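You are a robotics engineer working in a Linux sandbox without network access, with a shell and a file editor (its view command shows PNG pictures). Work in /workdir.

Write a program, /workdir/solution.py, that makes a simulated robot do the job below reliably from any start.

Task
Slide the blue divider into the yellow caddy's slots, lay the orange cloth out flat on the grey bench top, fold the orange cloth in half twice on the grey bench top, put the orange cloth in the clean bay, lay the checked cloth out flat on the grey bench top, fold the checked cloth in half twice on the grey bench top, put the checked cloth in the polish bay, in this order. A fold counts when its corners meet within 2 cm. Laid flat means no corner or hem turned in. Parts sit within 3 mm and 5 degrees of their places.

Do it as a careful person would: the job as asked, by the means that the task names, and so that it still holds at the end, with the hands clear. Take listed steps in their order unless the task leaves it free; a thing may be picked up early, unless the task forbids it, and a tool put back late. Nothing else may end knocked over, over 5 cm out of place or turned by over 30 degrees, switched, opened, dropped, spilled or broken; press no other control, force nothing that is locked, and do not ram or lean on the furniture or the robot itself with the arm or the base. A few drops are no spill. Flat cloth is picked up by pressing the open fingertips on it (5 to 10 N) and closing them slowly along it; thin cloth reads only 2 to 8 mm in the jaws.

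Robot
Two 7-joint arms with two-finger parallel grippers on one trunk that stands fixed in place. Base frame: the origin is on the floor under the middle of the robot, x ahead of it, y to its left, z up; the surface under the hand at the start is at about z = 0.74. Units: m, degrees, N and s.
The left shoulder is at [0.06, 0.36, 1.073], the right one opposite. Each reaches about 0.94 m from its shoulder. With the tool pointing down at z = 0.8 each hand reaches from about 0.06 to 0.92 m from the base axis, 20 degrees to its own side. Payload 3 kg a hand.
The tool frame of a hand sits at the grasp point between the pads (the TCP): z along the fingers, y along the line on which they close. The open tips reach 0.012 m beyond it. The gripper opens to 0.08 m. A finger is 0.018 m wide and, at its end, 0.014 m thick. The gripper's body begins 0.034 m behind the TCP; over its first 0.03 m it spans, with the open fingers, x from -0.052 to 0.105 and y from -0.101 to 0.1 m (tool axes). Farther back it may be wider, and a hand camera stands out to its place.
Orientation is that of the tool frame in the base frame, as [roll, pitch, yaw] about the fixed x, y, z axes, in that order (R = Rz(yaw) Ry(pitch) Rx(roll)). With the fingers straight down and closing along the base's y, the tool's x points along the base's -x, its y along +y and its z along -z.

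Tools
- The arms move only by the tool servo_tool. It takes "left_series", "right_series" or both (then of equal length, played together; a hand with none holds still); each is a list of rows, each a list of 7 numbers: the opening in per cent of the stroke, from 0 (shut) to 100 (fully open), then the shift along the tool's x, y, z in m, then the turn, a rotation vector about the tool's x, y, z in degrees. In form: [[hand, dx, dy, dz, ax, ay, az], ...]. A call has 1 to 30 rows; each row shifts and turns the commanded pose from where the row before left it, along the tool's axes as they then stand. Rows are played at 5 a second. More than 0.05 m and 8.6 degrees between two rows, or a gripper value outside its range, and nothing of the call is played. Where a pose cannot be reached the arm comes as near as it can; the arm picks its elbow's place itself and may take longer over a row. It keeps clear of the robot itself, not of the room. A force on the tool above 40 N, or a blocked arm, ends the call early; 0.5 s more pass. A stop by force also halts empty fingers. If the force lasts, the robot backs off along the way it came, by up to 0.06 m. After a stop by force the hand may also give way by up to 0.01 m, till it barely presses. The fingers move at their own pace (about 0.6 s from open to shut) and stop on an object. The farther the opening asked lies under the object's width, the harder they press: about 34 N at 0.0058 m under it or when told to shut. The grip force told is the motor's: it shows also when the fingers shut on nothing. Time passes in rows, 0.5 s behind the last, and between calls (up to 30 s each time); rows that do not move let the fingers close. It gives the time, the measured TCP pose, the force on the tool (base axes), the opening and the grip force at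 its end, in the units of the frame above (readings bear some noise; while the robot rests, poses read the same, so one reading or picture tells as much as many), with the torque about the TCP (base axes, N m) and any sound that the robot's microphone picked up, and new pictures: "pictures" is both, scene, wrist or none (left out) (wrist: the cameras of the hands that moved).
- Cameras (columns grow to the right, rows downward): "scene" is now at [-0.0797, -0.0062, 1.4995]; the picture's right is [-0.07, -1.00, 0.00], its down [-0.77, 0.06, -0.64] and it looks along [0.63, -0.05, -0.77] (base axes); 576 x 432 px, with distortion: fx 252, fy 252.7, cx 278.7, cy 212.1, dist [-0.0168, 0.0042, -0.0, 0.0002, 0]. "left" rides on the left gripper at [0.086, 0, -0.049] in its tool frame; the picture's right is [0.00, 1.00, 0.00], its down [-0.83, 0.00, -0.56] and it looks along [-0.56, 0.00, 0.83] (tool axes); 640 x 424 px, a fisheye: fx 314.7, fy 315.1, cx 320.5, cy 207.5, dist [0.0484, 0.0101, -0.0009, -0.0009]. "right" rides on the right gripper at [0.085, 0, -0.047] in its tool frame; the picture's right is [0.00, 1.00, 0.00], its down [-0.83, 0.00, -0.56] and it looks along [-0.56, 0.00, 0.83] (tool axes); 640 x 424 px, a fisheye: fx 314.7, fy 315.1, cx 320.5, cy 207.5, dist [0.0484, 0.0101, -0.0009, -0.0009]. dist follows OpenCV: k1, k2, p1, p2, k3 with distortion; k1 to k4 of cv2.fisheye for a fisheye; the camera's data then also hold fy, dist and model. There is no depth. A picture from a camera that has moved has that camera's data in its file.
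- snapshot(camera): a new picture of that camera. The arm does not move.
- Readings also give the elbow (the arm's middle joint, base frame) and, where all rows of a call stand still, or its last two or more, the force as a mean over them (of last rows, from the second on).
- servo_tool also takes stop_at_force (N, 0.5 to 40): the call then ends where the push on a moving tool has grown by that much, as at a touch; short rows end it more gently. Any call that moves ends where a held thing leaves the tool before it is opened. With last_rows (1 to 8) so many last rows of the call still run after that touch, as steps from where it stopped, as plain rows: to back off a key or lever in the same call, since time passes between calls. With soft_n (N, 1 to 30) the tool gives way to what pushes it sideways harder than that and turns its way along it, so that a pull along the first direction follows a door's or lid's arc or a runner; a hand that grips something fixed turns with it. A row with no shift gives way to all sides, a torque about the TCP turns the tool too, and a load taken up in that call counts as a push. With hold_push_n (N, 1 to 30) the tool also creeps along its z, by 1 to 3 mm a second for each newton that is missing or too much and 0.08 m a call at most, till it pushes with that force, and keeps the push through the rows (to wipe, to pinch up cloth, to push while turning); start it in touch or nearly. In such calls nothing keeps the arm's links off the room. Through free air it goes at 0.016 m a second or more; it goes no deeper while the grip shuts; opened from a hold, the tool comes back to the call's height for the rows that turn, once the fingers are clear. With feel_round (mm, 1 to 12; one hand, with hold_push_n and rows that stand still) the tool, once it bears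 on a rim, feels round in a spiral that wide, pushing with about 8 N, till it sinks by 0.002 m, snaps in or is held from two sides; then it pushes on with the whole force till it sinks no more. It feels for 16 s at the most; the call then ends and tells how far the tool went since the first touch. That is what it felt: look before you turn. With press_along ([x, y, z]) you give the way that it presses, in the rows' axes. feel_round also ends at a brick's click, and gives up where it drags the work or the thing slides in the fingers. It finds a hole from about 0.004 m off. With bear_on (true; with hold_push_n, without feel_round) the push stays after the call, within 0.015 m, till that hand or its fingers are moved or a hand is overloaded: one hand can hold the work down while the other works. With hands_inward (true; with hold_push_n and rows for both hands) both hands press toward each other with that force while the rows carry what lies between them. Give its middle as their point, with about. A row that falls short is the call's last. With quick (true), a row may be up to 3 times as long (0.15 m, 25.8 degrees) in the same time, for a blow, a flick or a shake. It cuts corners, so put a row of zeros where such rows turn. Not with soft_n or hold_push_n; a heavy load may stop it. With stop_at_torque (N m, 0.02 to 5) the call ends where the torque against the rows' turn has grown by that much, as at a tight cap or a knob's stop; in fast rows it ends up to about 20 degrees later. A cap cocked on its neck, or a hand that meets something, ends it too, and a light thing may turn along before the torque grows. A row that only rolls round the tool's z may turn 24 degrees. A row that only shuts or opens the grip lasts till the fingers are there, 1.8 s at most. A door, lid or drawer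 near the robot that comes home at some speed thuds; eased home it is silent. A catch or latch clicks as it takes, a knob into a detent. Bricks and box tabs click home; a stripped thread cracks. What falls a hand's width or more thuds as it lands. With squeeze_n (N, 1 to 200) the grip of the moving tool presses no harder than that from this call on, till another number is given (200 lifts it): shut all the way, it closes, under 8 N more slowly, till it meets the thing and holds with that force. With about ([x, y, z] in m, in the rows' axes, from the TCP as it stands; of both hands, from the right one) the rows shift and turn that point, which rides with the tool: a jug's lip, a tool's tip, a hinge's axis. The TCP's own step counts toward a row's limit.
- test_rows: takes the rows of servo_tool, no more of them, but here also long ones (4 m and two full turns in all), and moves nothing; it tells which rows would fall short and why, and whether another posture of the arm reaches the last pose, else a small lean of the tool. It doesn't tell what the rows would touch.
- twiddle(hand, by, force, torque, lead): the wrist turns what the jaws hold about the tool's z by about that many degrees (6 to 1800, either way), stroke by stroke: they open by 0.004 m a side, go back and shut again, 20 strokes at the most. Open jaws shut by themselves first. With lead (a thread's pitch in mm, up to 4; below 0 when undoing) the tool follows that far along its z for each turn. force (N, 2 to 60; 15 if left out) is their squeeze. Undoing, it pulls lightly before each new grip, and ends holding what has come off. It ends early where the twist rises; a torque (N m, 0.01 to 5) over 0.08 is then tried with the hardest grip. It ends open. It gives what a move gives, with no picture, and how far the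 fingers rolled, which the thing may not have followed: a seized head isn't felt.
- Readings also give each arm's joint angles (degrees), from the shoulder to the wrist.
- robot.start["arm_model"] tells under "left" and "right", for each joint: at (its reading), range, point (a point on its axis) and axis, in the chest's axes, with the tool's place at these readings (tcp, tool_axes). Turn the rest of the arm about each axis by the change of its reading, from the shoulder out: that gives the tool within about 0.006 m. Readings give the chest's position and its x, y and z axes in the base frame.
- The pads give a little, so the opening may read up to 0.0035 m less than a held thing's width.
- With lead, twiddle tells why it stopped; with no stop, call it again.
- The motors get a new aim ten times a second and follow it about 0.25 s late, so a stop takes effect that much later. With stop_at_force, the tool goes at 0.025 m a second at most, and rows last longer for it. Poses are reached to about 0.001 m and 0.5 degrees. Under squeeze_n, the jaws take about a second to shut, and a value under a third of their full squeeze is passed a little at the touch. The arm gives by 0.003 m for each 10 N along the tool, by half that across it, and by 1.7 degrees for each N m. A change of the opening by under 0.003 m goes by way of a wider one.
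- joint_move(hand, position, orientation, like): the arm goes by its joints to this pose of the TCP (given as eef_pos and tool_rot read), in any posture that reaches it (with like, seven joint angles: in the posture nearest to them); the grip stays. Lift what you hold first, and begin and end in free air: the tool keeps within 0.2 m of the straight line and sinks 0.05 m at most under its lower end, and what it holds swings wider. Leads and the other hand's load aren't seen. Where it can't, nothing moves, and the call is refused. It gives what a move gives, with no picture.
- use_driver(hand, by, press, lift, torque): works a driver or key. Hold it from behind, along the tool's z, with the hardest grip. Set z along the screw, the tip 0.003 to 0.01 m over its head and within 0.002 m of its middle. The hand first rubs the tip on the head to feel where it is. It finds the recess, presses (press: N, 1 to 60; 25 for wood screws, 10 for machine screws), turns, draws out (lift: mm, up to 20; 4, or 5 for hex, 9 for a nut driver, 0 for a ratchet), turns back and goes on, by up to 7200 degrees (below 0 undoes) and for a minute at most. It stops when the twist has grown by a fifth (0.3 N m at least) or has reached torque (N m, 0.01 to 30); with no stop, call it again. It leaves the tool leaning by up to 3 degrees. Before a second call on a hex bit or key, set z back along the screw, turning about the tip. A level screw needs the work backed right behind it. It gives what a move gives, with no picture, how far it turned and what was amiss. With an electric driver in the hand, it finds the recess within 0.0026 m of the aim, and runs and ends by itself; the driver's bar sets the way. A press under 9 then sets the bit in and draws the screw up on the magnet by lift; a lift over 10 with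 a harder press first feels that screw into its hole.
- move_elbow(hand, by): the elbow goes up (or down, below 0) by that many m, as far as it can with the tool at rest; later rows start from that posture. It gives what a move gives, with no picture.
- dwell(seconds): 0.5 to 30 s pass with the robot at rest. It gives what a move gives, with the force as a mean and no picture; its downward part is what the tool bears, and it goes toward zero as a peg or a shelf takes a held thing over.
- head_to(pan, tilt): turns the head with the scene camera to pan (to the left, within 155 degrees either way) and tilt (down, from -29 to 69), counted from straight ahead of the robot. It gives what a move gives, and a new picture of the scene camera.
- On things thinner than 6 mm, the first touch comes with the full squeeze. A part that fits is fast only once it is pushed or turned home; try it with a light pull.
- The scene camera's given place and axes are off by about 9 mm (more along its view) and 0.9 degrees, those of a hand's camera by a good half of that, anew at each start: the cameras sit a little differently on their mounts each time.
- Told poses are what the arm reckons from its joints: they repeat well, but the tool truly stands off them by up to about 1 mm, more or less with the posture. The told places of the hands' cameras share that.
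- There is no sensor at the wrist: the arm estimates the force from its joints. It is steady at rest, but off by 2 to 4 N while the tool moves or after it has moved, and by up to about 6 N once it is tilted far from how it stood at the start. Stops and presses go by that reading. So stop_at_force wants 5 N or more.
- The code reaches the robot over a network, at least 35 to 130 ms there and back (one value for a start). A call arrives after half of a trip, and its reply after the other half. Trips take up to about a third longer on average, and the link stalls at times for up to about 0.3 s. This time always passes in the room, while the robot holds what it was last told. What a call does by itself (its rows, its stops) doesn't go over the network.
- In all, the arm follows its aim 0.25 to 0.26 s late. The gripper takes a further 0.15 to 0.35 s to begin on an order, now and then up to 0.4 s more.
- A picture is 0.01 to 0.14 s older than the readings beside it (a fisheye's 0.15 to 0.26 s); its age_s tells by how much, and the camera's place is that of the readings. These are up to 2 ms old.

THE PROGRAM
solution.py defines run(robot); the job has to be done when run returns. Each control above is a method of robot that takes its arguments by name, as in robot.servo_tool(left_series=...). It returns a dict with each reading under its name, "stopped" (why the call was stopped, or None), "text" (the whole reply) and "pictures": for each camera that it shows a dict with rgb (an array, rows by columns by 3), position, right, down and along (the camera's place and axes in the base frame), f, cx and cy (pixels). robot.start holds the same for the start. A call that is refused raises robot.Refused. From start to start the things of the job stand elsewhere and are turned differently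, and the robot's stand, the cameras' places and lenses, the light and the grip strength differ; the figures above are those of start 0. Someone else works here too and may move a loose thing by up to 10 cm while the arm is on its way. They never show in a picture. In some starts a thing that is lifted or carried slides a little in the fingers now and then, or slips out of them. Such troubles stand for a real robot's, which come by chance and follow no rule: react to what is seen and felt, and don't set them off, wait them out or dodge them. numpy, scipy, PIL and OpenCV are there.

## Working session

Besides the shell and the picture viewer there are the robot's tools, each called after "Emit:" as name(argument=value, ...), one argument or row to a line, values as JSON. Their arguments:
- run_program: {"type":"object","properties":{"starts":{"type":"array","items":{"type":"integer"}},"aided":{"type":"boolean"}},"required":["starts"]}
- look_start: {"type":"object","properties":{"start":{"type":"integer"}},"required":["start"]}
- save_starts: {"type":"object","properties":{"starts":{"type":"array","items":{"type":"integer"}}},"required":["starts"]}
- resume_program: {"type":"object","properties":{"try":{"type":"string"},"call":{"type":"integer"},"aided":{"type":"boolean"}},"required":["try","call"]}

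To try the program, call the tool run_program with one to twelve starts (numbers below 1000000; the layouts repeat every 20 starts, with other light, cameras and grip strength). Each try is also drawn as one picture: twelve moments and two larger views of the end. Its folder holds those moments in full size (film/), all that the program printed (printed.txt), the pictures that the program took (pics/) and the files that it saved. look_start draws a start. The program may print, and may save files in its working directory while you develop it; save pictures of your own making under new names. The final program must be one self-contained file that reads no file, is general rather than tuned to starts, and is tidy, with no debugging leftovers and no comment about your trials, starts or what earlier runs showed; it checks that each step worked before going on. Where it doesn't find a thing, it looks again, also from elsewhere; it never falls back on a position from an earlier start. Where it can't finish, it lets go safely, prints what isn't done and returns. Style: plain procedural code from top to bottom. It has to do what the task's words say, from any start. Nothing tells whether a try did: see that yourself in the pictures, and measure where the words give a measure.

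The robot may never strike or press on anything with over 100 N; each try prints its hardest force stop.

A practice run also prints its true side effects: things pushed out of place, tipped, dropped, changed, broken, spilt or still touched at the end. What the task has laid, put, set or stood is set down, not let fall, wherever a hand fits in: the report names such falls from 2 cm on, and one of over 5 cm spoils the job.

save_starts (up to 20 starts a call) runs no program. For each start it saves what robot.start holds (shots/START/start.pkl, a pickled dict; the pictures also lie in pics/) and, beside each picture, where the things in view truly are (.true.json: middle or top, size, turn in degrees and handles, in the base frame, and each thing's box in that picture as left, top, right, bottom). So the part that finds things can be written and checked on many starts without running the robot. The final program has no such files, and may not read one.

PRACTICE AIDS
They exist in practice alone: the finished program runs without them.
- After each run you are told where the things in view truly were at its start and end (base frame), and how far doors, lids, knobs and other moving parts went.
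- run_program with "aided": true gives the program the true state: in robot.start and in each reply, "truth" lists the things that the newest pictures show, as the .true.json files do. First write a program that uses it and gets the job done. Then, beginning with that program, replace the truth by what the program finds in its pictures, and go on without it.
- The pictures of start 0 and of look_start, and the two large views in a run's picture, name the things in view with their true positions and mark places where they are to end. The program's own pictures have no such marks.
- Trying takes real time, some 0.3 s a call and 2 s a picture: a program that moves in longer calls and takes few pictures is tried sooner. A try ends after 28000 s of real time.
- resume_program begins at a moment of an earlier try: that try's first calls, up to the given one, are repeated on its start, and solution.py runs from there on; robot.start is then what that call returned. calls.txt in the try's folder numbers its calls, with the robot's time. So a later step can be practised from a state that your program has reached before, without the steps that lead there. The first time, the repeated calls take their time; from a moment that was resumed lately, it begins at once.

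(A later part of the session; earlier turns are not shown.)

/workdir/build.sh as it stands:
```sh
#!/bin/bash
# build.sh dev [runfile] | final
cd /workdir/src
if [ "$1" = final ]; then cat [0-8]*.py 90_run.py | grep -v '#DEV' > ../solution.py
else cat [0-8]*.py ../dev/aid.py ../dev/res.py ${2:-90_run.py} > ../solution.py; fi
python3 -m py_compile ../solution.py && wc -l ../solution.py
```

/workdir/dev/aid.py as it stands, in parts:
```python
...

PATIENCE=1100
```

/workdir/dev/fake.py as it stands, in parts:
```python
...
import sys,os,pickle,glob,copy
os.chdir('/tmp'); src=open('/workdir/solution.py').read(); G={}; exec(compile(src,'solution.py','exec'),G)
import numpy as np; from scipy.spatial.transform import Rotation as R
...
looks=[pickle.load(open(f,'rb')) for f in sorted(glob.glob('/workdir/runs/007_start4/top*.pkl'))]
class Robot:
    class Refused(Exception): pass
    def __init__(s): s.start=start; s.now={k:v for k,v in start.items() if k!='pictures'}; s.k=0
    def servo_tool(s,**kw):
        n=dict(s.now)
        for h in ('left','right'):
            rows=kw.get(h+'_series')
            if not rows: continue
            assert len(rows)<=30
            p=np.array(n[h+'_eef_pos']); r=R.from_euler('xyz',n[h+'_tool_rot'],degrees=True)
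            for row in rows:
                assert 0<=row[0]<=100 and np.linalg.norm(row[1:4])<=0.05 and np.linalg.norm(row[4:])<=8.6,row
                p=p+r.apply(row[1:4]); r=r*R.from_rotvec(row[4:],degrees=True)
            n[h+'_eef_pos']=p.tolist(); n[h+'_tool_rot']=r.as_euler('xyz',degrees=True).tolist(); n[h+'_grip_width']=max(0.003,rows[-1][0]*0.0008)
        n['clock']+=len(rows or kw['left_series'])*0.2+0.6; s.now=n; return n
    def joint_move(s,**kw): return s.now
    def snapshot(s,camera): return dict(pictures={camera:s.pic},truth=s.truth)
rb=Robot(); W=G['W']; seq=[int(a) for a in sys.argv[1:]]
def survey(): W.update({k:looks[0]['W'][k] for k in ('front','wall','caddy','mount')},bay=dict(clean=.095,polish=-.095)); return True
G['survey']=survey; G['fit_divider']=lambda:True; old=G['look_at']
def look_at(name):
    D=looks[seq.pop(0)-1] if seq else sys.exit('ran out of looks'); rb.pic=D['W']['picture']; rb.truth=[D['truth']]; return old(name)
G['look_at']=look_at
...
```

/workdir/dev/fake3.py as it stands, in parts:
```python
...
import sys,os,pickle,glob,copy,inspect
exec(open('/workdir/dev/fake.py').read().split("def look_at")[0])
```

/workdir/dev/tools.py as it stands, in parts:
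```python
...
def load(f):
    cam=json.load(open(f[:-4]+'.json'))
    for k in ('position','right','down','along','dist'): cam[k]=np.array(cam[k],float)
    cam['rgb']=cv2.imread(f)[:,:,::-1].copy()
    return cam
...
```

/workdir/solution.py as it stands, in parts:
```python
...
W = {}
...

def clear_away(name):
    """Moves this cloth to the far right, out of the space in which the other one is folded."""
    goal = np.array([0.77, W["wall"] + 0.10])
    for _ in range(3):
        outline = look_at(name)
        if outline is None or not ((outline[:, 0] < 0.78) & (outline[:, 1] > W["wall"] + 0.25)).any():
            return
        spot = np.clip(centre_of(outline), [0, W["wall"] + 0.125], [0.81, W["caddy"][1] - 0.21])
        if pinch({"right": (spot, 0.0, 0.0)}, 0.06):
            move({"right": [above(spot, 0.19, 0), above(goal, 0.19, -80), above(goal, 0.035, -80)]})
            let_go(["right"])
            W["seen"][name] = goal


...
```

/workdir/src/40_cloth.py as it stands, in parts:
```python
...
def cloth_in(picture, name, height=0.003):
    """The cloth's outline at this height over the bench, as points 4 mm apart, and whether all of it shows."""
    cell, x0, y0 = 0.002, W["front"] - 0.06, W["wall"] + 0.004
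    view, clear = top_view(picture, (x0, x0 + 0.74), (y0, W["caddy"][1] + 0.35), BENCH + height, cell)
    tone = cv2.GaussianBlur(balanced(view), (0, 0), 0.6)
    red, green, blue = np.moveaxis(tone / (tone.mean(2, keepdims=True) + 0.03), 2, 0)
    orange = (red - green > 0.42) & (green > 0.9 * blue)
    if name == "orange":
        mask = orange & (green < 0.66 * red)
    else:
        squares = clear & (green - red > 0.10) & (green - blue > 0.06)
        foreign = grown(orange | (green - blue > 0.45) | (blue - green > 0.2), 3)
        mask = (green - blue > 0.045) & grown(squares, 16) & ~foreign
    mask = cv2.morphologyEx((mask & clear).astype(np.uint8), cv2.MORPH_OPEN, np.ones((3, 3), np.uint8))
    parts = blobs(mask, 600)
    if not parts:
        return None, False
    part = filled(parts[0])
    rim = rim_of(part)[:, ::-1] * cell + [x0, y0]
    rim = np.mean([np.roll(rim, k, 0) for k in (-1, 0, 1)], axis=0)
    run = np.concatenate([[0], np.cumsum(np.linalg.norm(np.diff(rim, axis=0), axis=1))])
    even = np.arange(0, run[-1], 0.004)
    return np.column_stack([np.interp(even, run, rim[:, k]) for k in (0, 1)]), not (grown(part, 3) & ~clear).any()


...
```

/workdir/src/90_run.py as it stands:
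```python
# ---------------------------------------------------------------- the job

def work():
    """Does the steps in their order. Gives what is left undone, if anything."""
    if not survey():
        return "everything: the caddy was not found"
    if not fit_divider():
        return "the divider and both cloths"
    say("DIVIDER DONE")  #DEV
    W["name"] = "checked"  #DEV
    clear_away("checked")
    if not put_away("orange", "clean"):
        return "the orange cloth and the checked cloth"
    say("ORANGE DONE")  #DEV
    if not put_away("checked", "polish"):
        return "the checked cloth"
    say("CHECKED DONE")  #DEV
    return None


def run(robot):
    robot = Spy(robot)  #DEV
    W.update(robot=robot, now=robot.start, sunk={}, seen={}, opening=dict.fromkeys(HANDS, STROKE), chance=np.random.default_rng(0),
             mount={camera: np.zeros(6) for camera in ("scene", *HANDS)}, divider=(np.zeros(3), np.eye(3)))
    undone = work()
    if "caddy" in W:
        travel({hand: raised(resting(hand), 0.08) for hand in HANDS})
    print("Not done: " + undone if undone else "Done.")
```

```bash
cd /workdir; cat > dev/lint.py <<'E'
import ast,builtins,symtable,sys
src=open('/workdir/solution.py').read()
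top=symtable.symtable(src,'s','exec'); G={s.get_name() for s in top.get_symbols() if s.is_assigned() or s.is_imported() or s.is_namespace()}|set(dir(builtins))
used=set()
def walk(t):
    for s in t.get_symbols():
        if s.is_global() and s.is_referenced():
            used.add(s.get_name())
            if s.get_name() not in G: print('UNDEFINED',s.get_name(),'in',t.get_name())
        if t.get_type()=='function' and s.is_local() and s.get_name() in G-set(dir(builtins)) and len(s.get_name())>2: print('shadow',s.get_name(),'in',t.get_name())
        if t.get_type()=='function' and s.is_local() and not s.is_referenced() and s.get_name()!='_' and not any(s.get_name() in [f for f in c.get_frees()] for c in t.get_children() if hasattr(c,'get_frees')): print('unused local',s.get_name(),'in',t.get_name())
    for c in t.get_children(): walk(c)
walk(top)
print('unused',sorted(G-set(dir(builtins))-used))
names=[n.name for n in ast.parse(src).body if isinstance(n,ast.FunctionDef)]
print('dups',[n for n in set(names) if names.count(n)>1])
E
python3 dev/lint.py
cat > dev/fake4.py <<'E'
import sys,os,pickle,glob,json,cv2
os.chdir('/tmp'); G={}; exec(compile(open('/workdir/solution.py').read(),'solution.py','exec'),G)
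import numpy as np; from scipy.spatial.transform import Rotation as R
src=open('/workdir/dev/fake.py').read()
start=pickle.load(open('/workdir/shots/0/start.pkl','rb'))
exec(src[src.index('class Robot'):src.index('rb=Robot()')].replace('max(0.003,','max(0.0035,'))
L=lambda r,k: pickle.load(open('/workdir/runs/%s/top%02d.pkl'%(r,k),'rb'))
seq=[L('012_start0',k) for k in (1,3,7,8,9,10,11,12)]+[L('029_start0',1),L('033_start0',1)]*2+[L('012_start0',12),L('029_start0',1),L('033_start0',1)]
if len(sys.argv)>1: seq=[L('012_start'+sys.argv[1],k) for k in range(2,16)]
rb=Robot(); W=G['W']
def survey(): W.update({k:seq[0]['W'][k] for k in ('front','wall','caddy','mount')},bay=dict(clean=.095,polish=-.095)); return True
G['survey']=survey; G['fit_divider']=lambda:True; old=G['look_at']; G['log']=print; G['clear_away']=lambda n:None
def look_at(name):
    D=seq.pop(0) if seq else sys.exit('ran out of looks'); rb.pic=D['W']['picture']; rb.truth=[D['truth']]; return old(name)
G['look_at']=look_at
G['run'](rb)
E
python3 dev/fake4.py 2>&1 | cut -c1-150 | grep -v "^touch\|^look\|seen\|^out\|^laid"; python3 dev/fake4.py 4 2>&1 | cut -c1-150 | grep -v "^touch\|^look\|seen\|^out\|^laid" | tail -50
```

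```text
unused local rest in move
unused local i in move
unused local d in move
unused local done in move
unused local .0 in genexpr
unused local .0 in genexpr
unused local .0 in genexpr
unused local rows in grip
unused local .0 in genexpr
unused local least in blobs
unused local labels in blobs
unused local rays in errors
unused local eye in errors
unused local turn in errors
unused local .0 in genexpr
unused local seen in read_labels
unused local aside in put_back
shadow run in cloth_in
unused local even in cloth_in
unused local ring in depth_in
unused local .0 in genexpr
unused local .0 in genexpr
unused local .0 in genexpr
unused local .0 in genexpr
unused local .0 in genexpr
unused local ways in touch
unused local xy in touch
unused local turn in touch
unused local pinned in pinch
unused local start in pinch
unused local creep in pinch
unused local .0 in genexpr
unused local shift in slide
unused local turn in slide
unused local middle in slide
unused local gap in carry
unused local course in carry
unused local height in hoist
unused local inward in set_down
unused local .0 in genexpr
unused local .0 in genexpr
unused local start in draw_out
unused local end in draw_out
unused local .0 in genexpr
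shadow pairs in best_holds
unused local .0 in genexpr
unused local start in stow
unused ['resume', 'run', 'start_no']
dups []
DIVIDER DONE #0 t=0(0) | L [0.543, 0.2934, 0.9866] F[0.0, 0.0, 0.0] w79.9 | R [0.6046, -0.2521, 1.0018] F[0.0, 0.0, 0.0] w79.9 elb 0.20 [7, 6, 5, 122,
state orange share 0.30 stalled 0 open None
pair score 0.85 fingers False [ 0.353 -0.209] [ 0.389 -0.352] off true None
pinch #5 t=13(0) | L [0.3622, -0.2241, 0.7527] F[0.0, 0.0, 0.0] w3.5 | R [0.3916, -0.3369, 0.7522] F[0.0, 0.0, 0.0] w3.5 elb 0.20 [7, 6, 5, 122, -1, 5
taut 0.350 #9 t=30(0) | L [0.58, -0.0052, 1.0239] F[0.0, 0.0, 0.0] w3.5 | R [0.58, -0.3552, 1.022] F[0.0, 0.0, 0.0] w3.5 elb 0.20 [7, 6, 5, 122, -1, 5
state orange share 0.30 stalled 0 open 0.3
pair score 1.65 fingers False [ 0.352 -0.21 ] [ 0.39  -0.352] off true [ 5. 63.]
pinch #18 t=52(0) | L [0.3644, -0.2219, 0.7527] F[0.0, 0.0, 0.0] w3.5 | R [0.393, -0.3372, 0.7522] F[0.0, 0.0, 0.0] w3.5 elb 0.20 [7, 6, 5, 122, -1, 5
taut 0.350 #22 t=69(0) | L [0.58, -0.0052, 1.0239] F[0.0, 0.0, 0.0] w3.5 | R [0.58, -0.3552, 1.022] F[0.0, 0.0, 0.0] w3.5 elb 0.20 [7, 6, 5, 122, -1, 
state orange share 0.87 stalled 1 open 0.88
hems [29. 40.  7. 30.] [24. 41.  0. 31.]
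hem 2 off true [4. 6.]
pinch #31 t=91(1) | L [0.511, -0.0243, 0.7506] F[0.0, 0.0, 0.0] w3.5 | R [0.483, -0.2536, 0.7506] F[0.0, 0.0, 0.0] w3.5 elb 0.20 [7, 6, 5, 122, -1, 52
taut 0.244 #34 t=96(1) | L [0.58, -0.0052, 1.022] F[0.0, 0.0, 0.0] w3.5 | R [0.58, -0.2492, 1.022] F[0.0, 0.0, 0.0] w3.5 elb 0.20 [7, 6, 5, 122, -1, 5
at edge #36 t=103(1) | L [0.2574, -0.0052, 0.792] F[0.0, 0.0, 0.0] w3.5 | R [0.2574, -0.2452, 0.792] F[0.0, 0.0, 0.0] w3.5 elb 0.20 [7, 6, 5, 122, -1,
state orange share 0.75 stalled 0 open 0.8
slide
slid #44 t=118(1) | L [0.6801, -0.0135, 0.7515] F[0.0, 0.0, 0.0] w20.0 | R [0.6709, -0.2465, 0.7515] F[0.0, 0.0, 0.0] w20.0 elb 0.20 [7, 6, 5, 122, -1
state orange share 0.98 stalled 0 open 1.0
   flat? blunt 7.6 stray 3.7 [266. 270. 276. 273.] true [6. 6. 3. 1.]
FOLD_FIRST orange True
pinch #50 t=131(1) | L [0.5351, -0.0027, 0.7506] F[0.0, 0.0, 0.0] w3.5 | R [0.5187, -0.2369, 0.7506] F[0.0, 0.0, 0.0] w3.5 elb 0.20 [7, 6, 5, 122, -1,
    gathered ora [[381, -245, 741], [400, 29, 741], [673, -3, 748], [655, -267, 742]] open 1.0 top 0.748 sides [275, 275, 265, 275]
hoisted #52 t=133(1) | L [0.5351, -0.0027, 0.8876] F[0.0, 0.0, 0.0] w3.5 | R [0.5187, -0.2369, 0.8876] F[0.0, 0.0, 0.0] w3.5 elb 0.20 [7, 6, 5, 122, -
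FOLDED False blunt 4 stray 134 quad [136. 233. 138. 250.] PAIRS [228. 241. 254. 267. 347. 353.]
FOLD_SECOND orange False
state orange share 0.87 stalled 0 open 0.88
slide
slid #63 t=156(1) | L [0.6728, -0.0139, 0.7515] F[0.0, 0.0, 0.0] w20.0 | R [0.6812, -0.2516, 0.7515] F[0.0, 0.0, 0.0] w20.0 elb 0.20 [7, 6, 5, 122, -1
state orange share 0.98 stalled 0 open 1.0
   flat? blunt 5.6 stray 2.6 [270. 273. 275. 271.] true [3. 2. 3. 3.]
FOLD_FIRST orange True
pinch #69 t=169(2) | L [0.5264, -0.0154, 0.7506] F[0.0, 0.0, 0.0] w3.5 | R [0.5329, -0.2521, 0.7506] F[0.0, 0.0, 0.0] w3.5 elb 0.20 [7, 6, 5, 122, -1,
    gathered ora [[395, -273, 741], [388, 0, 741], [662, 1, 747], [670, -268, 742]] open 1.0 top 0.748 sides [273, 274, 269, 275]
hoisted #71 t=171(2) | L [0.5264, -0.0154, 0.8876] F[0.0, 0.0, 0.0] w3.5 | R [0.5329, -0.2521, 0.8876] F[0.0, 0.0, 0.0] w3.5 elb 0.20 [7, 6, 5, 122, -
FOLDED True blunt 8 stray 3 quad [132. 274. 136. 279.] PAIRS [  3.   5. 274. 274. 276. 276.]
FOLD_SECOND orange True
pinch #80 t=192(2) | L [0.4472, -0.1013, 0.75] F[0.0, 0.0, 0.0] w3.5 | R [0.5042, -0.1811, 0.75] F[0.0, 0.0, 0.0] w3.5 elb 0.20 [7, 6, 5, 122, -1, 52,
    gathered ora [[324, -162, 743], [548, -5, 745], [550, -7, 741], [322, -163, 741]] open 0.52 top 0.749 sides [274, 5, 276, 3]
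hoisted #82 t=194(2) | L [0.4472, -0.1013, 0.887] F[0.0, 0.0, 0.0] w3.5 | R [0.5042, -0.1811, 0.887] F[0.0, 0.0, 0.0] w3.5 elb 0.20 [7, 6, 5, 122, -1,
FOLDED True blunt 4 stray 2 quad [135. 139. 139. 137.] PAIRS [ 4.  5.  6.  7.  7. 10.]
NO CADDY
pinch #93 t=216(2) | L [0.4397, -0.0269, 0.7498] F[0.0, 0.0, 0.0] w3.5 elb 0.20 [7, 6, 5, 122, -1, 52, 12]
    edge ora [[335, 14, 746], [340, 12, 741], [336, 9, 743], [331, 13, 745]] open 0.26 top 0.755 sides [7, 5, 7, 4]
over bay #96 t=224(2) | L [0.5863, 0.4149, 0.91] F[0.0, 0.0, 0.0] w3.5 elb 0.20 [7, 6, 5, 122, -1, 52, 12]
    hang ora [[335, 14, 746], [340, 12, 741], [336, 9, 743], [331, 13, 745]] open 0.26 top 0.755 sides [7, 5, 7, 4]
in bay #98 t=229(2) | L [0.5865, 0.1959, 0.768] F[0.0, 0.0, 0.0] w3.5 elb 0.20 [7, 6, 5, 122, -1, 52, 12]
    stowed ora [[335, 14, 746], [340, 12, 741], [336, 9, 743], [331, 13, 745]] open 0.26 top 0.755 sides [7, 5, 7, 4]
STOWED [133. 133.] out [239. 368.] area 0.90 PAIRS [ 4.  5.  6.  7.  7. 10.]
state orange share 0.49 stalled 0 open 0.52
pair score 2.13 fingers True [ 0.623 -0.118] [ 0.401 -0.272] off true [132. 134.]
pinch #107 t=248(2) | L [0.596, -0.0996, 0.7508] F[0.0, 0.0, 0.0] w3.5 | R [0.398, -0.242, 0.7508] F[0.0, 0.0, 0.0] w3.5 elb 0.20 [7, 6, 5, 122, -1, 5
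taut 0.350 #110 t=257(2) | L [0.58, -0.0052, 1.022] F[0.0, 0.0, 0.0] w3.5 | R [0.58, -0.3552, 1.022] F[0.0, 0.0, 0.0] w3.5 elb 0.20 [7, 6, 5, 122, -1,
state orange share 0.25 stalled 0 open 0.26
pair score 2.74 fingers True [0.333 0.009] [ 0.336 -0.123] off true [  3. 132.]
pinch #119 t=279(2) | L [0.3628, -0.0, 0.7527] F[0.0, 0.0, 0.0] w3.5 | R [0.3628, -0.111, 0.7524] F[0.0, 0.0, 0.0] w3.5 elb 0.20 [7, 6, 5, 122, -1, 52
taut 0.350 #123 t=296(2) | L [0.58, -0.0052, 1.0239] F[0.0, 0.0, 0.0] w3.5 | R [0.58, -0.3552, 1.022] F[0.0, 0.0, 0.0] w3.5 elb 0.20 [7, 6, 5, 122, -1
state orange share 0.98 stalled 1 open 1.0
   flat? blunt 5.6 stray 2.6 [270. 273. 275. 271.] true [3. 2. 3. 3.]
FOLD_FIRST orange True
pinch #132 t=318(3) | L [0.5264, -0.0154, 0.7506] F[0.0, 0.0, 0.0] w3.5 | R [0.5329, -0.2521, 0.7506] F[0.0, 0.0, 0.0] w3.5 elb 0.20 [7, 6, 5, 122, -1
    gathered ora [[395, -273, 741], [388, 0, 741], [662, 1, 747], [670, -268, 742]] open 1.0 top 0.748 sides [273, 274, 269, 275]
hoisted #134 t=319(3) | L [0.5264, -0.0154, 0.8876] F[0.0, 0.0, 0.0] w3.5 | R [0.5329, -0.2521, 0.8876] F[0.0, 0.0, 0.0] w3.5 elb 0.20 [7, 6, 5, 122, 
FOLDED True blunt 8 stray 3 quad [132. 274. 136. 279.] PAIRS [  3.   5. 274. 274. 276. 276.]
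FOLD_SECOND orange True
pinch #143 t=341(3) | L [0.4472, -0.1013, 0.75] F[0.0, 0.0, 0.0] w3.5 | R [0.5042, -0.1811, 0.75] F[0.0, 0.0, 0.0] w3.5 elb 0.20 [7, 6, 5, 122, -1, 52
    gathered ora [[324, -162, 743], [548, -5, 745], [550, -7, 741], [322, -163, 741]] open 0.52 top 0.749 sides [274, 5, 276, 3]
hoisted #145 t=343(3) | L [0.4472, -0.1013, 0.887] F[0.0, 0.0, 0.0] w3.5 | R [0.5042, -0.1811, 0.887] F[0.0, 0.0, 0.0] w3.5 elb 0.20 [7, 6, 5, 122, -1
FOLDED True blunt 4 stray 2 quad [135. 139. 139. 137.] PAIRS [ 4.  5.  6.  7.  7. 10.]
NO CADDY
pinch #156 t=364(3) | L [0.4397, -0.0269, 0.7498] F[0.0, 0.0, 0.0] w3.5 elb 0.20 [7, 6, 5, 122, -1, 52, 12]
    edge ora [[335, 14, 746], [340, 12, 741], [336, 9, 743], [331, 13, 745]] open 0.26 top 0.755 sides [7, 5, 7, 4]
over bay #159 t=373(3) | L [0.5863, 0.4149, 0.91] F[0.0, 0.0, 0.0] w3.5 elb 0.20 [7, 6, 5, 122, -1, 52, 12]
    hang ora [[335, 14, 746], [340, 12, 741], [336, 9, 743], [331, 13, 745]] open 0.26 top 0.755 sides [7, 5, 7, 4]
in bay #161 t=377(3) | L [0.5865, 0.1959, 0.768] F[0.0, 0.0, 0.0] w3.5 elb 0.20 [7, 6, 5, 122, -1, 52, 12]
    stowed ora [[335, 14, 746], [340, 12, 741], [336, 9, 743], [331, 13, 745]] open 0.26 top 0.755 sides [7, 5, 7, 4]
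STOWED [133. 133.] out [239. 368.] area 0.90 PAIRS [ 4.  5.  6.  7.  7. 10.]
ran out of looks
pair score 1.89 fingers False [ 0.526 -0.248] [ 0.537 -0.399] off true [40.  3.]
pinch #36 t=94(1) | L [0.5256, -0.269, 0.7527] F[0.0, 0.0, 0.0] w3.5 | R [0.5308, -0.3835, 0.7523] F[0.0, 0.0, 0.0] w3.5 elb 0.25 [7, 6, 5, 122, -1, 5
taut 0.350 #40 t=111(1) | L [0.58, -0.0549, 1.0239] F[0.0, 0.0, 0.0] w3.5 | R [0.58, -0.4049, 1.022] F[0.0, 0.0, 0.0] w3.5 elb 0.25 [7, 6, 5, 122, -1,
state orange share 0.28 stalled 2 open 0.3
pair score 2.05 fingers True [ 0.405 -0.26 ] [ 0.445 -0.394] off true [ 7. 55.]
pinch #49 t=132(1) | L [0.4264, -0.281, 0.7528] F[0.0, 0.0, 0.0] w3.5 | R [0.457, -0.3729, 0.7528] F[0.0, 0.0, 0.0] w3.5 elb 0.25 [7, 6, 5, 122, -1, 5
taut 0.350 #54 t=151(1) | L [0.58, -0.0549, 1.024] F[0.0, 0.0, 0.0] w3.5 | R [0.58, -0.4049, 1.022] F[0.0, 0.0, 0.0] w3.5 elb 0.25 [7, 6, 5, 122, -1, 
state orange share 0.29 stalled 3 open 0.3
draw [ 0.385 -0.291] 77
pinch #65 t=174(1) | R [0.3852, -0.2906, 0.7508] F[0.0, 0.0, 0.0] w3.5 elb 0.25 [7, 6, 5, 122, -1, 52, 12]
state orange share 0.28 stalled 0 open 0.3
pair score 1.36 fingers False [ 0.403 -0.261] [ 0.443 -0.394] off true [ 6. 55.]
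pinch #75 t=195(1) | L [0.4154, -0.276, 0.7527] F[0.0, 0.0, 0.0] w3.5 | R [0.4456, -0.3785, 0.7526] F[0.0, 0.0, 0.0] w3.5 elb 0.25 [7, 6, 5, 122, -1, 
taut 0.350 #80 t=213(1) | L [0.58, -0.0549, 1.0239] F[0.0, 0.0, 0.0] w3.5 | R [0.58, -0.4049, 1.022] F[0.0, 0.0, 0.0] w3.5 elb 0.25 [7, 6, 5, 122, -1,
state orange share 0.43 stalled 0 open 0.45
pair score 2.07 fingers True [ 0.489 -0.185] [ 0.575 -0.02 ] off true [15. 56.]
pinch #89 t=234(2) | L [0.584, -0.0382, 0.7527] F[0.0, 0.0, 0.0] w3.5 | R [0.5187, -0.1791, 0.7508] F[0.0, 0.0, 0.0] w3.5 elb 0.25 [7, 6, 5, 122, -1, 
taut 0.350 #93 t=248(2) | L [0.58, -0.0549, 1.0239] F[0.0, 0.0, 0.0] w3.5 | R [0.58, -0.4049, 1.022] F[0.0, 0.0, 0.0] w3.5 elb 0.25 [7, 6, 5, 122, -1,
state orange share 0.87 stalled 0 open 0.88
hems [64. 13.  8. 25.] [59. 14.  0. 26.]
turn 2
slid #102 t=268(2) | L [0.534, -0.0806, 0.7515] F[0.0, 0.0, 0.0] w20.0 | R [0.626, -0.2693, 0.7515] F[0.0, 0.0, 0.0] w20.0 elb 0.25 [7, 6, 5, 122, -1,
state orange share 0.80 stalled 0 open 0.82
hems [65. 11. 44.  2.] [60. 14. 35.  9.]
turn 3
slid #108 t=281(2) | L [0.67, -0.1209, 0.7515] F[0.0, 0.0, 0.0] w20.0 | R [0.49, -0.229, 0.7515] F[0.0, 0.0, 0.0] w20.0 elb 0.25 [7, 6, 5, 122, -1, 52
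state orange share 0.76 stalled 1 open 0.79
slide
slid #114 t=293(2) | L [0.6779, -0.0643, 0.7521] F[0.0, 0.0, 0.0] w20.0 | R [0.6761, -0.2543, 0.7515] F[0.0, 0.0, 0.0] w20.0 elb 0.25 [7, 6, 5, 122, -
state orange share 0.81 stalled 1 open 0.82
hems [64.  9. 41.  4.] [52.  6. 46. 14.]
turn 1
slid #120 t=306(2) | L [0.67, -0.1209, 0.7515] F[0.0, 0.0, 0.0] w20.0 | R [0.49, -0.229, 0.7515] F[0.0, 0.0, 0.0] w20.0 elb 0.25 [7, 6, 5, 122, -1, 52
state orange share 0.92 stalled 2 open 0.93
   flat? blunt 19.4 stray 12.9 [235. 264. 282. 276.] true [61.  5.  3. 14.]
hems [65. 13.  8.  4.] [60. 14.  0.  9.]
hem 2 off true [6. 5.]
pinch #126 t=319(2) | L [0.4625, -0.0319, 0.7506] F[0.0, 0.0, 0.0] w3.5 | R [0.474, -0.2617, 0.7506] F[0.0, 0.0, 0.0] w3.5 elb 0.25 [7, 6, 5, 122, -1,
taut 0.244 #129 t=324(2) | L [0.58, -0.0549, 1.022] F[0.0, 0.0, 0.0] w3.5 | R [0.58, -0.2989, 1.022] F[0.0, 0.0, 0.0] w3.5 elb 0.25 [7, 6, 5, 122, -1,
at edge #131 t=331(2) | L [0.3078, -0.0549, 0.792] F[0.0, 0.0, 0.0] w3.5 | R [0.3078, -0.2949, 0.792] F[0.0, 0.0, 0.0] w3.5 elb 0.25 [7, 6, 5, 122, -1
state orange share 0.74 stalled 0 open 0.79
slide
slid #139 t=346(3) | L [0.6907, -0.0736, 0.7515] F[0.0, 0.0, 0.0] w20.0 | R [0.6603, -0.3119, 0.7515] F[0.0, 0.0, 0.0] w20.0 elb 0.25 [7, 6, 5, 122, -
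state orange share 0.99 stalled 0 open 1.0
   flat? blunt 6.1 stray 2.6 [268. 270. 275. 276.] true [3. 1. 0. 3.]
FOLD_FIRST orange True
pinch #145 t=359(3) | L [0.5457, -0.0641, 0.7506] F[0.0, 0.0, 0.0] w3.5 | R [0.5185, -0.2981, 0.7506] F[0.0, 0.0, 0.0] w3.5 elb 0.25 [7, 6, 5, 122, -1
    gathered ora [[382, -303, 741], [652, -329, 747], [684, -60, 745], [409, -31, 741]] open 1.0 top 0.748 sides [271, 271, 277, 273]
hoisted #147 t=361(3) | L [0.5457, -0.0641, 0.8876] F[0.0, 0.0, 0.0] w3.5 | R [0.5185, -0.2981, 0.8876] F[0.0, 0.0, 0.0] w3.5 elb 0.25 [7, 6, 5, 122, 
ran out of looks
```

```bash
cd /workdir; sed -i 's/^PATIENCE=1100/PATIENCE=850/' dev/aid.py; sed -i 's/    run = np.concatenate(\[\[0\], np.cumsum/    way = np.concatenate([[0], np.cumsum/; s/np.arange(0, run\[-1\], 0.004)/np.arange(0, way[-1], 0.004)/; s/np.interp(even, run, rim/np.interp(even, way, rim/' src/40_cloth.py; sed -i "s/^        if t.get_type()=='function' and s.is_local() and not s.is_referenced.*$//" dev/lint.py; ./build.sh dev; python3 dev/lint.py; python3 dev/fake4.py 2>&1 | tail -1
```

```text
1349 ../solution.py
shadow pairs in best_holds
unused ['resume', 'run', 'start_no']
dups []
ran out of looks
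```

Emit:
run_program(
  starts=[100,101,102,103,104,105,106,107,108,109,110,111],
  aided=true,
)

```text
start 100: the program ran to its end; ended at 247 s after 152 calls; force stops 0; side effects: none; picture: runs/035_start100/film.png
truly, at the start (base frame, m): blue divider middle [0.489, 0.421, 0.78], turned -70.0 degrees; orange cloth middle [0.412, -0.271, 0.758], its own corners [[0.389, -0.289, 0.741], [0.35, -0.206, 0.741], [0.438, -0.183, 0.741], [0.485, -0.351, 0.741]], 30% lying open; grey bench top top [0.645, 0.295, 0.74], turned 90.0 degrees; clean bay top [0.57, 0.25, 0.744], turned -180.0 degrees; checked cloth middle [0.638, -0.255, 0.757], its own corners [[0.694, -0.303, 0.744], [0.683, -0.192, 0.743], [0.63, -0.143, 0.744], [0.603, -0.316, 0.745]], 27% lying open; polish bay top [0.38, 0.25, 0.744], turned -180.0 degrees; yellow wiper caddy middle [0.475, 0.25, 0.767], turned -180.0 degrees; divider rest middle [0.489, 0.421, 0.751], turned -70.0 degrees; oil can middle [0.955, -0.429, 0.833], turned -110.0 degrees; hex key set middle [0.995, -0.24, 0.754], turned 102.0 degrees
truly, at the end (base frame, m): blue divider middle [0.474, 0.426, 0.78], turned -71.0 degrees; orange cloth middle [0.412, -0.271, 0.758], its own corners [[0.389, -0.289, 0.741], [0.35, -0.206, 0.741], [0.438, -0.183, 0.741], [0.485, -0.351, 0.741]], 30% lying open; grey bench top top [0.645, 0.295, 0.74], turned 90.0 degrees; clean bay top [0.57, 0.25, 0.744], turned -180.0 degrees; checked cloth middle [0.638, -0.255, 0.757], its own corners [[0.694, -0.303, 0.744], [0.683, -0.192, 0.743], [0.63, -0.143, 0.744], [0.603, -0.316, 0.745]], 27% lying open; polish bay top [0.38, 0.25, 0.744], turned -180.0 degrees; yellow wiper caddy middle [0.475, 0.25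, 0.767], turned -180.0 degrees; divider rest middle [0.469, 0.428, 0.751], turned -71.0 degrees; oil can middle [0.955, -0.429, 0.833], turned -110.0 degrees
Not done: the divider and both cloths

start 101: the program ran to its end; ended at 881 s after 357 calls; force stops 6, the hardest at 40 N; side effects: none; picture: runs/035_start101/film.png
truly, at the start (base frame, m): blue divider middle [0.526, 0.439, 0.78], turned -90.0 degrees; orange cloth middle [0.512, -0.271, 0.758], its own corners [[0.489, -0.289, 0.741], [0.45, -0.206, 0.741], [0.538, -0.183, 0.741], [0.585, -0.351, 0.741]], 30% lying open; grey bench top top [0.745, 0.295, 0.74], turned 90.0 degrees; clean bay top [0.67, 0.25, 0.744], turned -180.0 degrees; checked cloth middle [0.738, -0.255, 0.757], its own corners [[0.794, -0.303, 0.744], [0.783, -0.192, 0.743], [0.73, -0.143, 0.744], [0.703, -0.316, 0.745]], 27% lying open; polish bay top [0.48, 0.25, 0.744], turned -180.0 degrees; yellow wiper caddy middle [0.575, 0.25, 0.767], turned -180.0 degrees; divider rest middle [0.526, 0.439, 0.751], turned -90.0 degrees
truly, at the end (base frame, m): blue divider middle [0.576, 0.25, 0.778], turned -180.0 degrees; orange cloth middle [0.687, -0.143, 0.746], its own corners [[0.559, -0.161, 0.741], [0.773, -0.312, 0.753], [0.586, -0.168, 0.741], [0.689, 0.003, 0.779]], 49% lying open; grey bench top top [0.745, 0.295, 0.74], turned 90.0 degrees; clean bay top [0.67, 0.25, 0.744], turned -180.0 degrees; checked cloth middle [0.767, -0.432, 0.757], its own corners [[0.7, -0.449, 0.742], [0.823, -0.494, 0.741], [0.783, -0.401, 0.741], [0.718, -0.383, 0.741]], 22% lying open; polish bay top [0.48, 0.25, 0.744], turned -180.0 degrees; yellow wiper caddy middle [0.575, 0.25, 0.767], turned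 -180.0 degrees; divider rest middle [0.526, 0.439, 0.751], turned -90.0 degrees
Not done: the orange cloth and the checked cloth

start 102: the program ran to its end; ended at 922 s after 361 calls; force stops 1, the hardest at 40 N; side effects: none; picture: runs/035_start102/film.png
truly, at the start (base frame, m): blue divider middle [0.59, 0.407, 0.78], turned -92.0 degrees; orange cloth middle [0.512, -0.271, 0.758], its own corners [[0.488, -0.289, 0.741], [0.45, -0.206, 0.741], [0.538, -0.183, 0.741], [0.585, -0.351, 0.741]], 30% lying open; grey bench top top [0.745, 0.295, 0.74], turned 90.0 degrees; clean bay top [0.67, 0.25, 0.744], turned 180.0 degrees; checked cloth middle [0.738, -0.256, 0.757], its own corners [[0.794, -0.304, 0.744], [0.783, -0.193, 0.743], [0.73, -0.143, 0.744], [0.703, -0.317, 0.745]], 27% lying open; polish bay top [0.48, 0.25, 0.744], turned 180.0 degrees; yellow wiper caddy middle [0.575, 0.25, 0.767], turned 180.0 degrees; divider rest middle [0.59, 0.407, 0.751], turned -92.0 degrees
truly, at the end (base frame, m): blue divider middle [0.574, 0.249, 0.778], turned 180.0 degrees; orange cloth middle [0.665, 0.249, 0.748], its own corners [[0.746, 0.298, 0.745], [0.728, 0.313, 0.746], [0.73, 0.316, 0.747], [0.73, 0.318, 0.749]], 28% lying open; grey bench top top [0.745, 0.295, 0.74], turned 90.0 degrees; clean bay top [0.67, 0.249, 0.744], turned 180.0 degrees; checked cloth middle [0.455, -0.061, 0.745], its own corners [[0.361, -0.037, 0.742], [0.362, -0.048, 0.744], [0.396, 0.01, 0.746], [0.396, 0.012, 0.747]], 29% lying open; polish bay top [0.48, 0.25, 0.744], turned 180.0 degrees; yellow wiper caddy middle [0.575, 0.25, 0.767], turned 180.0 degrees; divider rest middle [0.59, 0.407, 0.751], turned -92.0 degrees
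Not done: the checked cloth

start 103: the program ran to its end; ended at 862 s after 352 calls; force stops 10, the hardest at 40 N; side effects: none; picture: runs/035_start103/film.png
truly, at the start (base frame, m): blue divider middle [0.602, 0.448, 0.78], turned -110.0 degrees; orange cloth middle [0.512, -0.271, 0.758], its own corners [[0.489, -0.289, 0.741], [0.45, -0.206, 0.741], [0.538, -0.183, 0.741], [0.585, -0.351, 0.741]], 30% lying open; grey bench top top [0.745, 0.295, 0.74], turned 90.0 degrees; clean bay top [0.67, 0.25, 0.744], turned -180.0 degrees; checked cloth middle [0.738, -0.255, 0.757], its own corners [[0.794, -0.303, 0.744], [0.783, -0.192, 0.743], [0.73, -0.143, 0.744], [0.703, -0.316, 0.745]], 27% lying open; polish bay top [0.48, 0.25, 0.744], turned -180.0 degrees; yellow wiper caddy middle [0.575, 0.25, 0.767], turned -180.0 degrees; divider rest middle [0.602, 0.448, 0.751], turned -110.0 degrees
truly, at the end (base frame, m): blue divider middle [0.575, 0.25, 0.778], turned -180.0 degrees; orange cloth middle [0.632, -0.074, 0.746], its own corners [[0.609, 0.018, 0.745], [0.544, -0.009, 0.741], [0.525, -0.05, 0.745], [0.564, -0.076, 0.745]], 34% lying open; grey bench top top [0.745, 0.295, 0.74], turned 90.0 degrees; clean bay top [0.67, 0.25, 0.744], turned -180.0 degrees; checked cloth middle [0.761, -0.436, 0.759], its own corners [[0.719, -0.47, 0.741], [0.82, -0.466, 0.743], [0.765, -0.432, 0.741], [0.709, -0.392, 0.741]], 21% lying open; polish bay top [0.48, 0.25, 0.744], turned -180.0 degrees; yellow wiper caddy middle [0.575, 0.25, 0.767], turned -180.0 degrees; divider rest middle [0.603, 0.449, 0.751], turned -110.0 degrees
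Not done: the orange cloth and the checked cloth

start 104: the program ran to its end; ended at 872 s after 386 calls; force stops 12, the hardest at 40 N; side effects: none; picture: runs/035_start104/film.png
truly, at the start (base frame, m): blue divider middle [0.44, 0.369, 0.78], turned -91.0 degrees; orange cloth middle [0.462, -0.321, 0.758], its own corners [[0.439, -0.339, 0.741], [0.4, -0.256, 0.741], [0.488, -0.233, 0.741], [0.535, -0.401, 0.741]], 30% lying open; grey bench top top [0.695, 0.245, 0.74], turned 90.0 degrees; clean bay top [0.62, 0.2, 0.744], turned -180.0 degrees; checked cloth middle [0.688, -0.305, 0.757], its own corners [[0.744, -0.353, 0.744], [0.733, -0.242, 0.743], [0.68, -0.193, 0.744], [0.653, -0.366, 0.745]], 27% lying open; polish bay top [0.43, 0.2, 0.744], turned -180.0 degrees; yellow wiper caddy middle [0.525, 0.2, 0.767], turned -180.0 degrees
truly, at the end (base frame, m): blue divider middle [0.524, 0.2, 0.778], turned 180.0 degrees; orange cloth middle [0.577, -0.179, 0.742], its own corners [[0.7, -0.319, 0.741], [0.445, -0.312, 0.751], [0.441, -0.041, 0.746], [0.704, -0.043, 0.741]], 98% lying open; grey bench top top [0.695, 0.245, 0.74], turned 90.0 degrees; clean bay top [0.62, 0.2, 0.744], turned -180.0 degrees; checked cloth middle [0.758, -0.474, 0.761], its own corners [[0.713, -0.487, 0.741], [0.768, -0.426, 0.749], [0.789, -0.454, 0.741], [0.712, -0.428, 0.741]], 18% lying open; polish bay top [0.43, 0.2, 0.744], turned -180.0 degrees; yellow wiper caddy middle [0.525, 0.2, 0.767], turned -180.0 degrees; divider rest middle [0.44, 0.369, 0.751], turned -91.0 degrees
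Not done: the orange cloth and the checked cloth

start 105: the program ran to its end; ended at 864 s after 351 calls; force stops 0; side effects: none; picture: runs/035_start105/film.png
truly, at the start (base frame, m): blue divider middle [0.511, 0.443, 0.78], turned -91.0 degrees; orange cloth middle [0.462, -0.271, 0.758], its own corners [[0.438, -0.289, 0.741], [0.4, -0.206, 0.741], [0.488, -0.183, 0.741], [0.535, -0.351, 0.741]], 30% lying open; grey bench top top [0.695, 0.295, 0.74], turned 90.0 degrees; clean bay top [0.62, 0.25, 0.744], turned 180.0 degrees; checked cloth middle [0.688, -0.256, 0.757], its own corners [[0.744, -0.304, 0.744], [0.733, -0.193, 0.743], [0.68, -0.143, 0.744], [0.653, -0.317, 0.745]], 27% lying open; polish bay top [0.43, 0.25, 0.744], turned 180.0 degrees; yellow wiper caddy middle [0.525, 0.25, 0.767], turned 180.0 degrees; divider rest middle [0.511, 0.443, 0.751], turned -91.0 degrees
truly, at the end (base frame, m): blue divider middle [0.526, 0.25, 0.778], turned 180.0 degrees; orange cloth middle [0.65, -0.095, 0.75], its own corners [[0.66, -0.213, 0.759], [0.52, -0.149, 0.747], [0.718, -0.044, 0.772], [0.659, -0.01, 0.746]], 37% lying open; grey bench top top [0.695, 0.295, 0.74], turned 90.0 degrees; clean bay top [0.62, 0.25, 0.744], turned 180.0 degrees; checked cloth middle [0.783, -0.421, 0.76], its own corners [[0.743, -0.484, 0.742], [0.806, -0.352, 0.741], [0.857, -0.405, 0.741], [0.743, -0.376, 0.741]], 21% lying open; polish bay top [0.43, 0.25, 0.744], turned 180.0 degrees; yellow wiper caddy middle [0.525, 0.25, 0.767], turned 180.0 degrees; divider rest middle [0.511, 0.443, 0.751], turned -91.0 degrees
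Not done: the orange cloth and the checked cloth

start 106: the program ran to its end; ended at 913 s after 386 calls; force stops 2, the hardest at 40 N; side effects: none; picture: runs/035_start106/film.png
truly, at the start (base frame, m): blue divider middle [0.488, 0.399, 0.78], turned -96.0 degrees; orange cloth middle [0.462, -0.271, 0.758], its own corners [[0.439, -0.289, 0.741], [0.4, -0.206, 0.741], [0.488, -0.183, 0.741], [0.535, -0.351, 0.741]], 30% lying open; grey bench top top [0.695, 0.295, 0.74], turned 90.0 degrees; clean bay top [0.62, 0.25, 0.744], turned -180.0 degrees; checked cloth middle [0.688, -0.255, 0.757], its own corners [[0.744, -0.303, 0.744], [0.733, -0.192, 0.743], [0.68, -0.143, 0.744], [0.653, -0.316, 0.745]], 27% lying open; polish bay top [0.43, 0.25, 0.744], turned -180.0 degrees; yellow wiper caddy middle [0.525, 0.25, 0.767], turned -180.0 degrees; divider rest middle [0.488, 0.399, 0.751], turned -96.0 degrees
truly, at the end (base frame, m): blue divider middle [0.525, 0.251, 0.778], turned -180.0 degrees; orange cloth middle [0.417, -0.05, 0.746], its own corners [[0.337, 0.002, 0.745], [0.343, 0.003, 0.741], [0.378, 0.034, 0.746], [0.35, 0.01, 0.743]], 29% lying open; grey bench top top [0.695, 0.295, 0.74], turned 90.0 degrees; clean bay top [0.62, 0.25, 0.744], turned -180.0 degrees; checked cloth middle [0.764, -0.428, 0.758], its own corners [[0.703, -0.447, 0.741], [0.803, -0.47, 0.756], [0.79, -0.402, 0.741], [0.718, -0.378, 0.741]], 21% lying open; polish bay top [0.43, 0.25, 0.744], turned -180.0 degrees; yellow wiper caddy middle [0.525, 0.25, 0.767], turned -180.0 degrees; divider rest middle [0.488, 0.399, 0.751], turned -96.0 degrees
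Not done: the orange cloth and the checked cloth

start 107: the program ran to its end; ended at 917 s after 371 calls; force stops 4, the hardest at 40 N; side effects: none; picture: runs/035_start107/film.png
truly, at the start (base frame, m): blue divider middle [0.537, 0.366, 0.78], turned -104.0 degrees; orange cloth middle [0.462, -0.321, 0.758], its own corners [[0.439, -0.339, 0.741], [0.4, -0.256, 0.741], [0.488, -0.233, 0.741], [0.535, -0.401, 0.741]], 30% lying open; grey bench top top [0.695, 0.245, 0.74], turned 90.0 degrees; clean bay top [0.62, 0.2, 0.744], turned -180.0 degrees; checked cloth middle [0.688, -0.305, 0.757], its own corners [[0.744, -0.353, 0.744], [0.733, -0.242, 0.743], [0.68, -0.193, 0.744], [0.653, -0.366, 0.745]], 27% lying open; polish bay top [0.43, 0.2, 0.744], turned -180.0 degrees; yellow wiper caddy middle [0.525, 0.2, 0.767], turned -180.0 degrees; divider rest middle [0.537, 0.366, 0.751], turned -104.0 degrees
truly, at the end (base frame, m): blue divider middle [0.526, 0.2, 0.778], turned -180.0 degrees; orange cloth middle [0.407, -0.111, 0.746], its own corners [[0.352, -0.033, 0.747], [0.314, -0.096, 0.741], [0.314, -0.09, 0.748], [0.352, -0.036, 0.749]], 30% lying open; grey bench top top [0.695, 0.245, 0.74], turned 90.0 degrees; clean bay top [0.62, 0.2, 0.744], turned -180.0 degrees; checked cloth middle [0.763, -0.479, 0.759], its own corners [[0.71, -0.497, 0.747], [0.816, -0.544, 0.741], [0.758, -0.442, 0.741], [0.716, -0.439, 0.741]], 19% lying open; polish bay top [0.43, 0.2, 0.744], turned -180.0 degrees; yellow wiper caddy middle [0.525, 0.2, 0.767], turned -180.0 degrees; divider rest middle [0.537, 0.366, 0.751], turned -104.0 degrees
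Not done: the orange cloth and the checked cloth

start 108: the program ran to its end; ended at 981 s after 399 calls; force stops 7, the hardest at 40 N; side effects: none; picture: runs/035_start108/film.png
truly, at the start (base frame, m): blue divider middle [0.445, 0.351, 0.78], turned -103.0 degrees; orange cloth middle [0.462, -0.321, 0.758], its own corners [[0.438, -0.339, 0.741], [0.4, -0.256, 0.741], [0.488, -0.233, 0.741], [0.535, -0.401, 0.741]], 30% lying open; grey bench top top [0.695, 0.245, 0.74], turned 90.0 degrees; clean bay top [0.62, 0.2, 0.744], turned 180.0 degrees; checked cloth middle [0.688, -0.306, 0.757], its own corners [[0.744, -0.354, 0.744], [0.733, -0.243, 0.743], [0.68, -0.193, 0.744], [0.653, -0.367, 0.745]], 27% lying open; polish bay top [0.43, 0.2, 0.744], turned 180.0 degrees; yellow wiper caddy middle [0.525, 0.2, 0.767], turned 180.0 degrees; divider rest middle [0.445, 0.351, 0.751], turned -103.0 degrees
truly, at the end (base frame, m): blue divider middle [0.526, 0.199, 0.778], turned -180.0 degrees; orange cloth middle [0.618, 0.204, 0.748], its own corners [[0.686, 0.267, 0.753], [0.689, 0.267, 0.747], [0.682, 0.264, 0.746], [0.684, 0.261, 0.745]], 26% lying open; grey bench top top [0.695, 0.245, 0.74], turned 90.0 degrees; clean bay top [0.62, 0.2, 0.744], turned -180.0 degrees; checked cloth middle [0.418, -0.093, 0.745], its own corners [[0.35, -0.026, 0.745], [0.366, -0.024, 0.742], [0.363, -0.027, 0.743], [0.349, -0.034, 0.741]], 27% lying open; polish bay top [0.43, 0.2, 0.744], turned -180.0 degrees; yellow wiper caddy middle [0.525, 0.2, 0.767], turned -180.0 degrees; divider rest middle [0.445, 0.351, 0.751], turned -103.0 degrees
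Not done: the checked cloth

start 109: the program ran to its end; ended at 884 s after 371 calls; force stops 7, the hardest at 40 N; side effects: none; picture: runs/035_start109/film.png
truly, at the start (base frame, m): blue divider middle [0.46, 0.365, 0.78], turned -90.0 degrees; orange cloth middle [0.462, -0.321, 0.758], its own corners [[0.438, -0.339, 0.741], [0.4, -0.256, 0.741], [0.488, -0.233, 0.741], [0.535, -0.401, 0.741]], 30% lying open; grey bench top top [0.695, 0.245, 0.74], turned 90.0 degrees; clean bay top [0.62, 0.2, 0.744], turned 180.0 degrees; checked cloth middle [0.688, -0.306, 0.757], its own corners [[0.744, -0.354, 0.744], [0.733, -0.243, 0.743], [0.68, -0.193, 0.744], [0.653, -0.367, 0.745]], 27% lying open; polish bay top [0.43, 0.2, 0.744], turned 180.0 degrees; yellow wiper caddy middle [0.525, 0.2, 0.767], turned 180.0 degrees; divider rest middle [0.46, 0.365, 0.751], turned -90.0 degrees
truly, at the end (base frame, m): blue divider middle [0.524, 0.2, 0.778], turned -180.0 degrees; orange cloth middle [0.373, -0.176, 0.734], its own corners [[0.489, -0.306, 0.753], [0.283, -0.316, 0.688], [0.289, -0.045, 0.675], [0.499, -0.038, 0.747]], 79% lying open; grey bench top top [0.695, 0.245, 0.74], turned 90.0 degrees; clean bay top [0.62, 0.2, 0.744], turned -180.0 degrees; checked cloth middle [0.766, -0.477, 0.759], its own corners [[0.706, -0.488, 0.741], [0.786, -0.499, 0.754], [0.778, -0.448, 0.741], [0.724, -0.434, 0.741]], 19% lying open; polish bay top [0.43, 0.2, 0.744], turned -180.0 degrees; yellow wiper caddy middle [0.525, 0.2, 0.767], turned -180.0 degrees; divider rest middle [0.46, 0.368, 0.751], turned -89.0 degrees
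Not done: the orange cloth and the checked cloth

start 110: the program ran to its end; ended at 238 s after 162 calls; force stops 0; side effects: none; picture: runs/035_start110/film.png
truly, at the start (base frame, m): blue divider middle [0.49, 0.349, 0.78], turned -58.0 degrees; orange cloth middle [0.412, -0.371, 0.758], its own corners [[0.388, -0.389, 0.741], [0.35, -0.306, 0.741], [0.438, -0.283, 0.741], [0.485, -0.451, 0.741]], 30% lying open; grey bench top top [0.645, 0.195, 0.74], turned 90.0 degrees; clean bay top [0.57, 0.15, 0.744], turned 180.0 degrees; checked cloth middle [0.638, -0.356, 0.757], its own corners [[0.694, -0.404, 0.744], [0.683, -0.293, 0.743], [0.63, -0.243, 0.744], [0.603, -0.417, 0.745]], 27% lying open; polish bay top [0.38, 0.15, 0.744], turned 180.0 degrees; yellow wiper caddy middle [0.475, 0.15, 0.767], turned 180.0 degrees; divider rest middle [0.49, 0.349, 0.751], turned -58.0 degrees
truly, at the end (base frame, m): blue divider middle [0.412, 0.3, 0.778], turned -59.0 degrees; orange cloth middle [0.412, -0.371, 0.758], its own corners [[0.388, -0.389, 0.741], [0.35, -0.306, 0.741], [0.438, -0.283, 0.741], [0.485, -0.451, 0.741]], 30% lying open; grey bench top top [0.645, 0.195, 0.74], turned 90.0 degrees; clean bay top [0.57, 0.15, 0.744], turned -180.0 degrees; checked cloth middle [0.638, -0.356, 0.757], its own corners [[0.694, -0.404, 0.744], [0.683, -0.293, 0.743], [0.63, -0.243, 0.744], [0.603, -0.417, 0.745]], 27% lying open; polish bay top [0.38, 0.15, 0.744], turned -180.0 degrees; yellow wiper caddy middle [0.475, 0.15, 0.767], turned -180.0 degrees; divider rest middle [0.491, 0.348, 0.751], turned -58.0 degrees; oil can middle [0.955, -0.53, 0.833], turned -110.0 degrees
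Not done: the divider and both cloths

start 111: the program ran to its end; ended at 874 s after 379 calls; force stops 3, the hardest at 40 N; side effects: none; picture: runs/035_start111/film.png
truly, at the start (base frame, m): blue divider middle [0.551, 0.437, 0.78], turned -94.0 degrees; orange cloth middle [0.512, -0.271, 0.758], its own corners [[0.489, -0.289, 0.741], [0.45, -0.206, 0.741], [0.538, -0.183, 0.741], [0.585, -0.351, 0.741]], 30% lying open; grey bench top top [0.745, 0.295, 0.74], turned 90.0 degrees; clean bay top [0.67, 0.25, 0.744], turned -180.0 degrees; checked cloth middle [0.738, -0.255, 0.757], its own corners [[0.794, -0.303, 0.744], [0.783, -0.192, 0.743], [0.73, -0.143, 0.744], [0.703, -0.316, 0.745]], 27% lying open; polish bay top [0.48, 0.25, 0.744], turned -180.0 degrees; yellow wiper caddy middle [0.575, 0.25, 0.767], turned -180.0 degrees; divider rest middle [0.551, 0.437, 0.751], turned -94.0 degrees
truly, at the end (base frame, m): blue divider middle [0.574, 0.249, 0.778], turned -180.0 degrees; orange cloth middle [0.646, -0.131, 0.744], its own corners [[0.582, -0.273, 0.741], [0.564, 0.003, 0.741], [0.597, 0.006, 0.742], [0.61, -0.271, 0.743]], 51% lying open; grey bench top top [0.745, 0.295, 0.74], turned 90.0 degrees; clean bay top [0.67, 0.25, 0.744], turned -180.0 degrees; checked cloth middle [0.77, -0.423, 0.758], its own corners [[0.725, -0.461, 0.742], [0.77, -0.379, 0.749], [0.819, -0.42, 0.741], [0.715, -0.387, 0.741]], 19% lying open; polish bay top [0.48, 0.25, 0.744], turned -180.0 degrees; yellow wiper caddy middle [0.575, 0.25, 0.767], turned -180.0 degrees; divider rest middle [0.551, 0.437, 0.751], turned -94.0 degrees
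Not done: the orange cloth and the checked cloth
```

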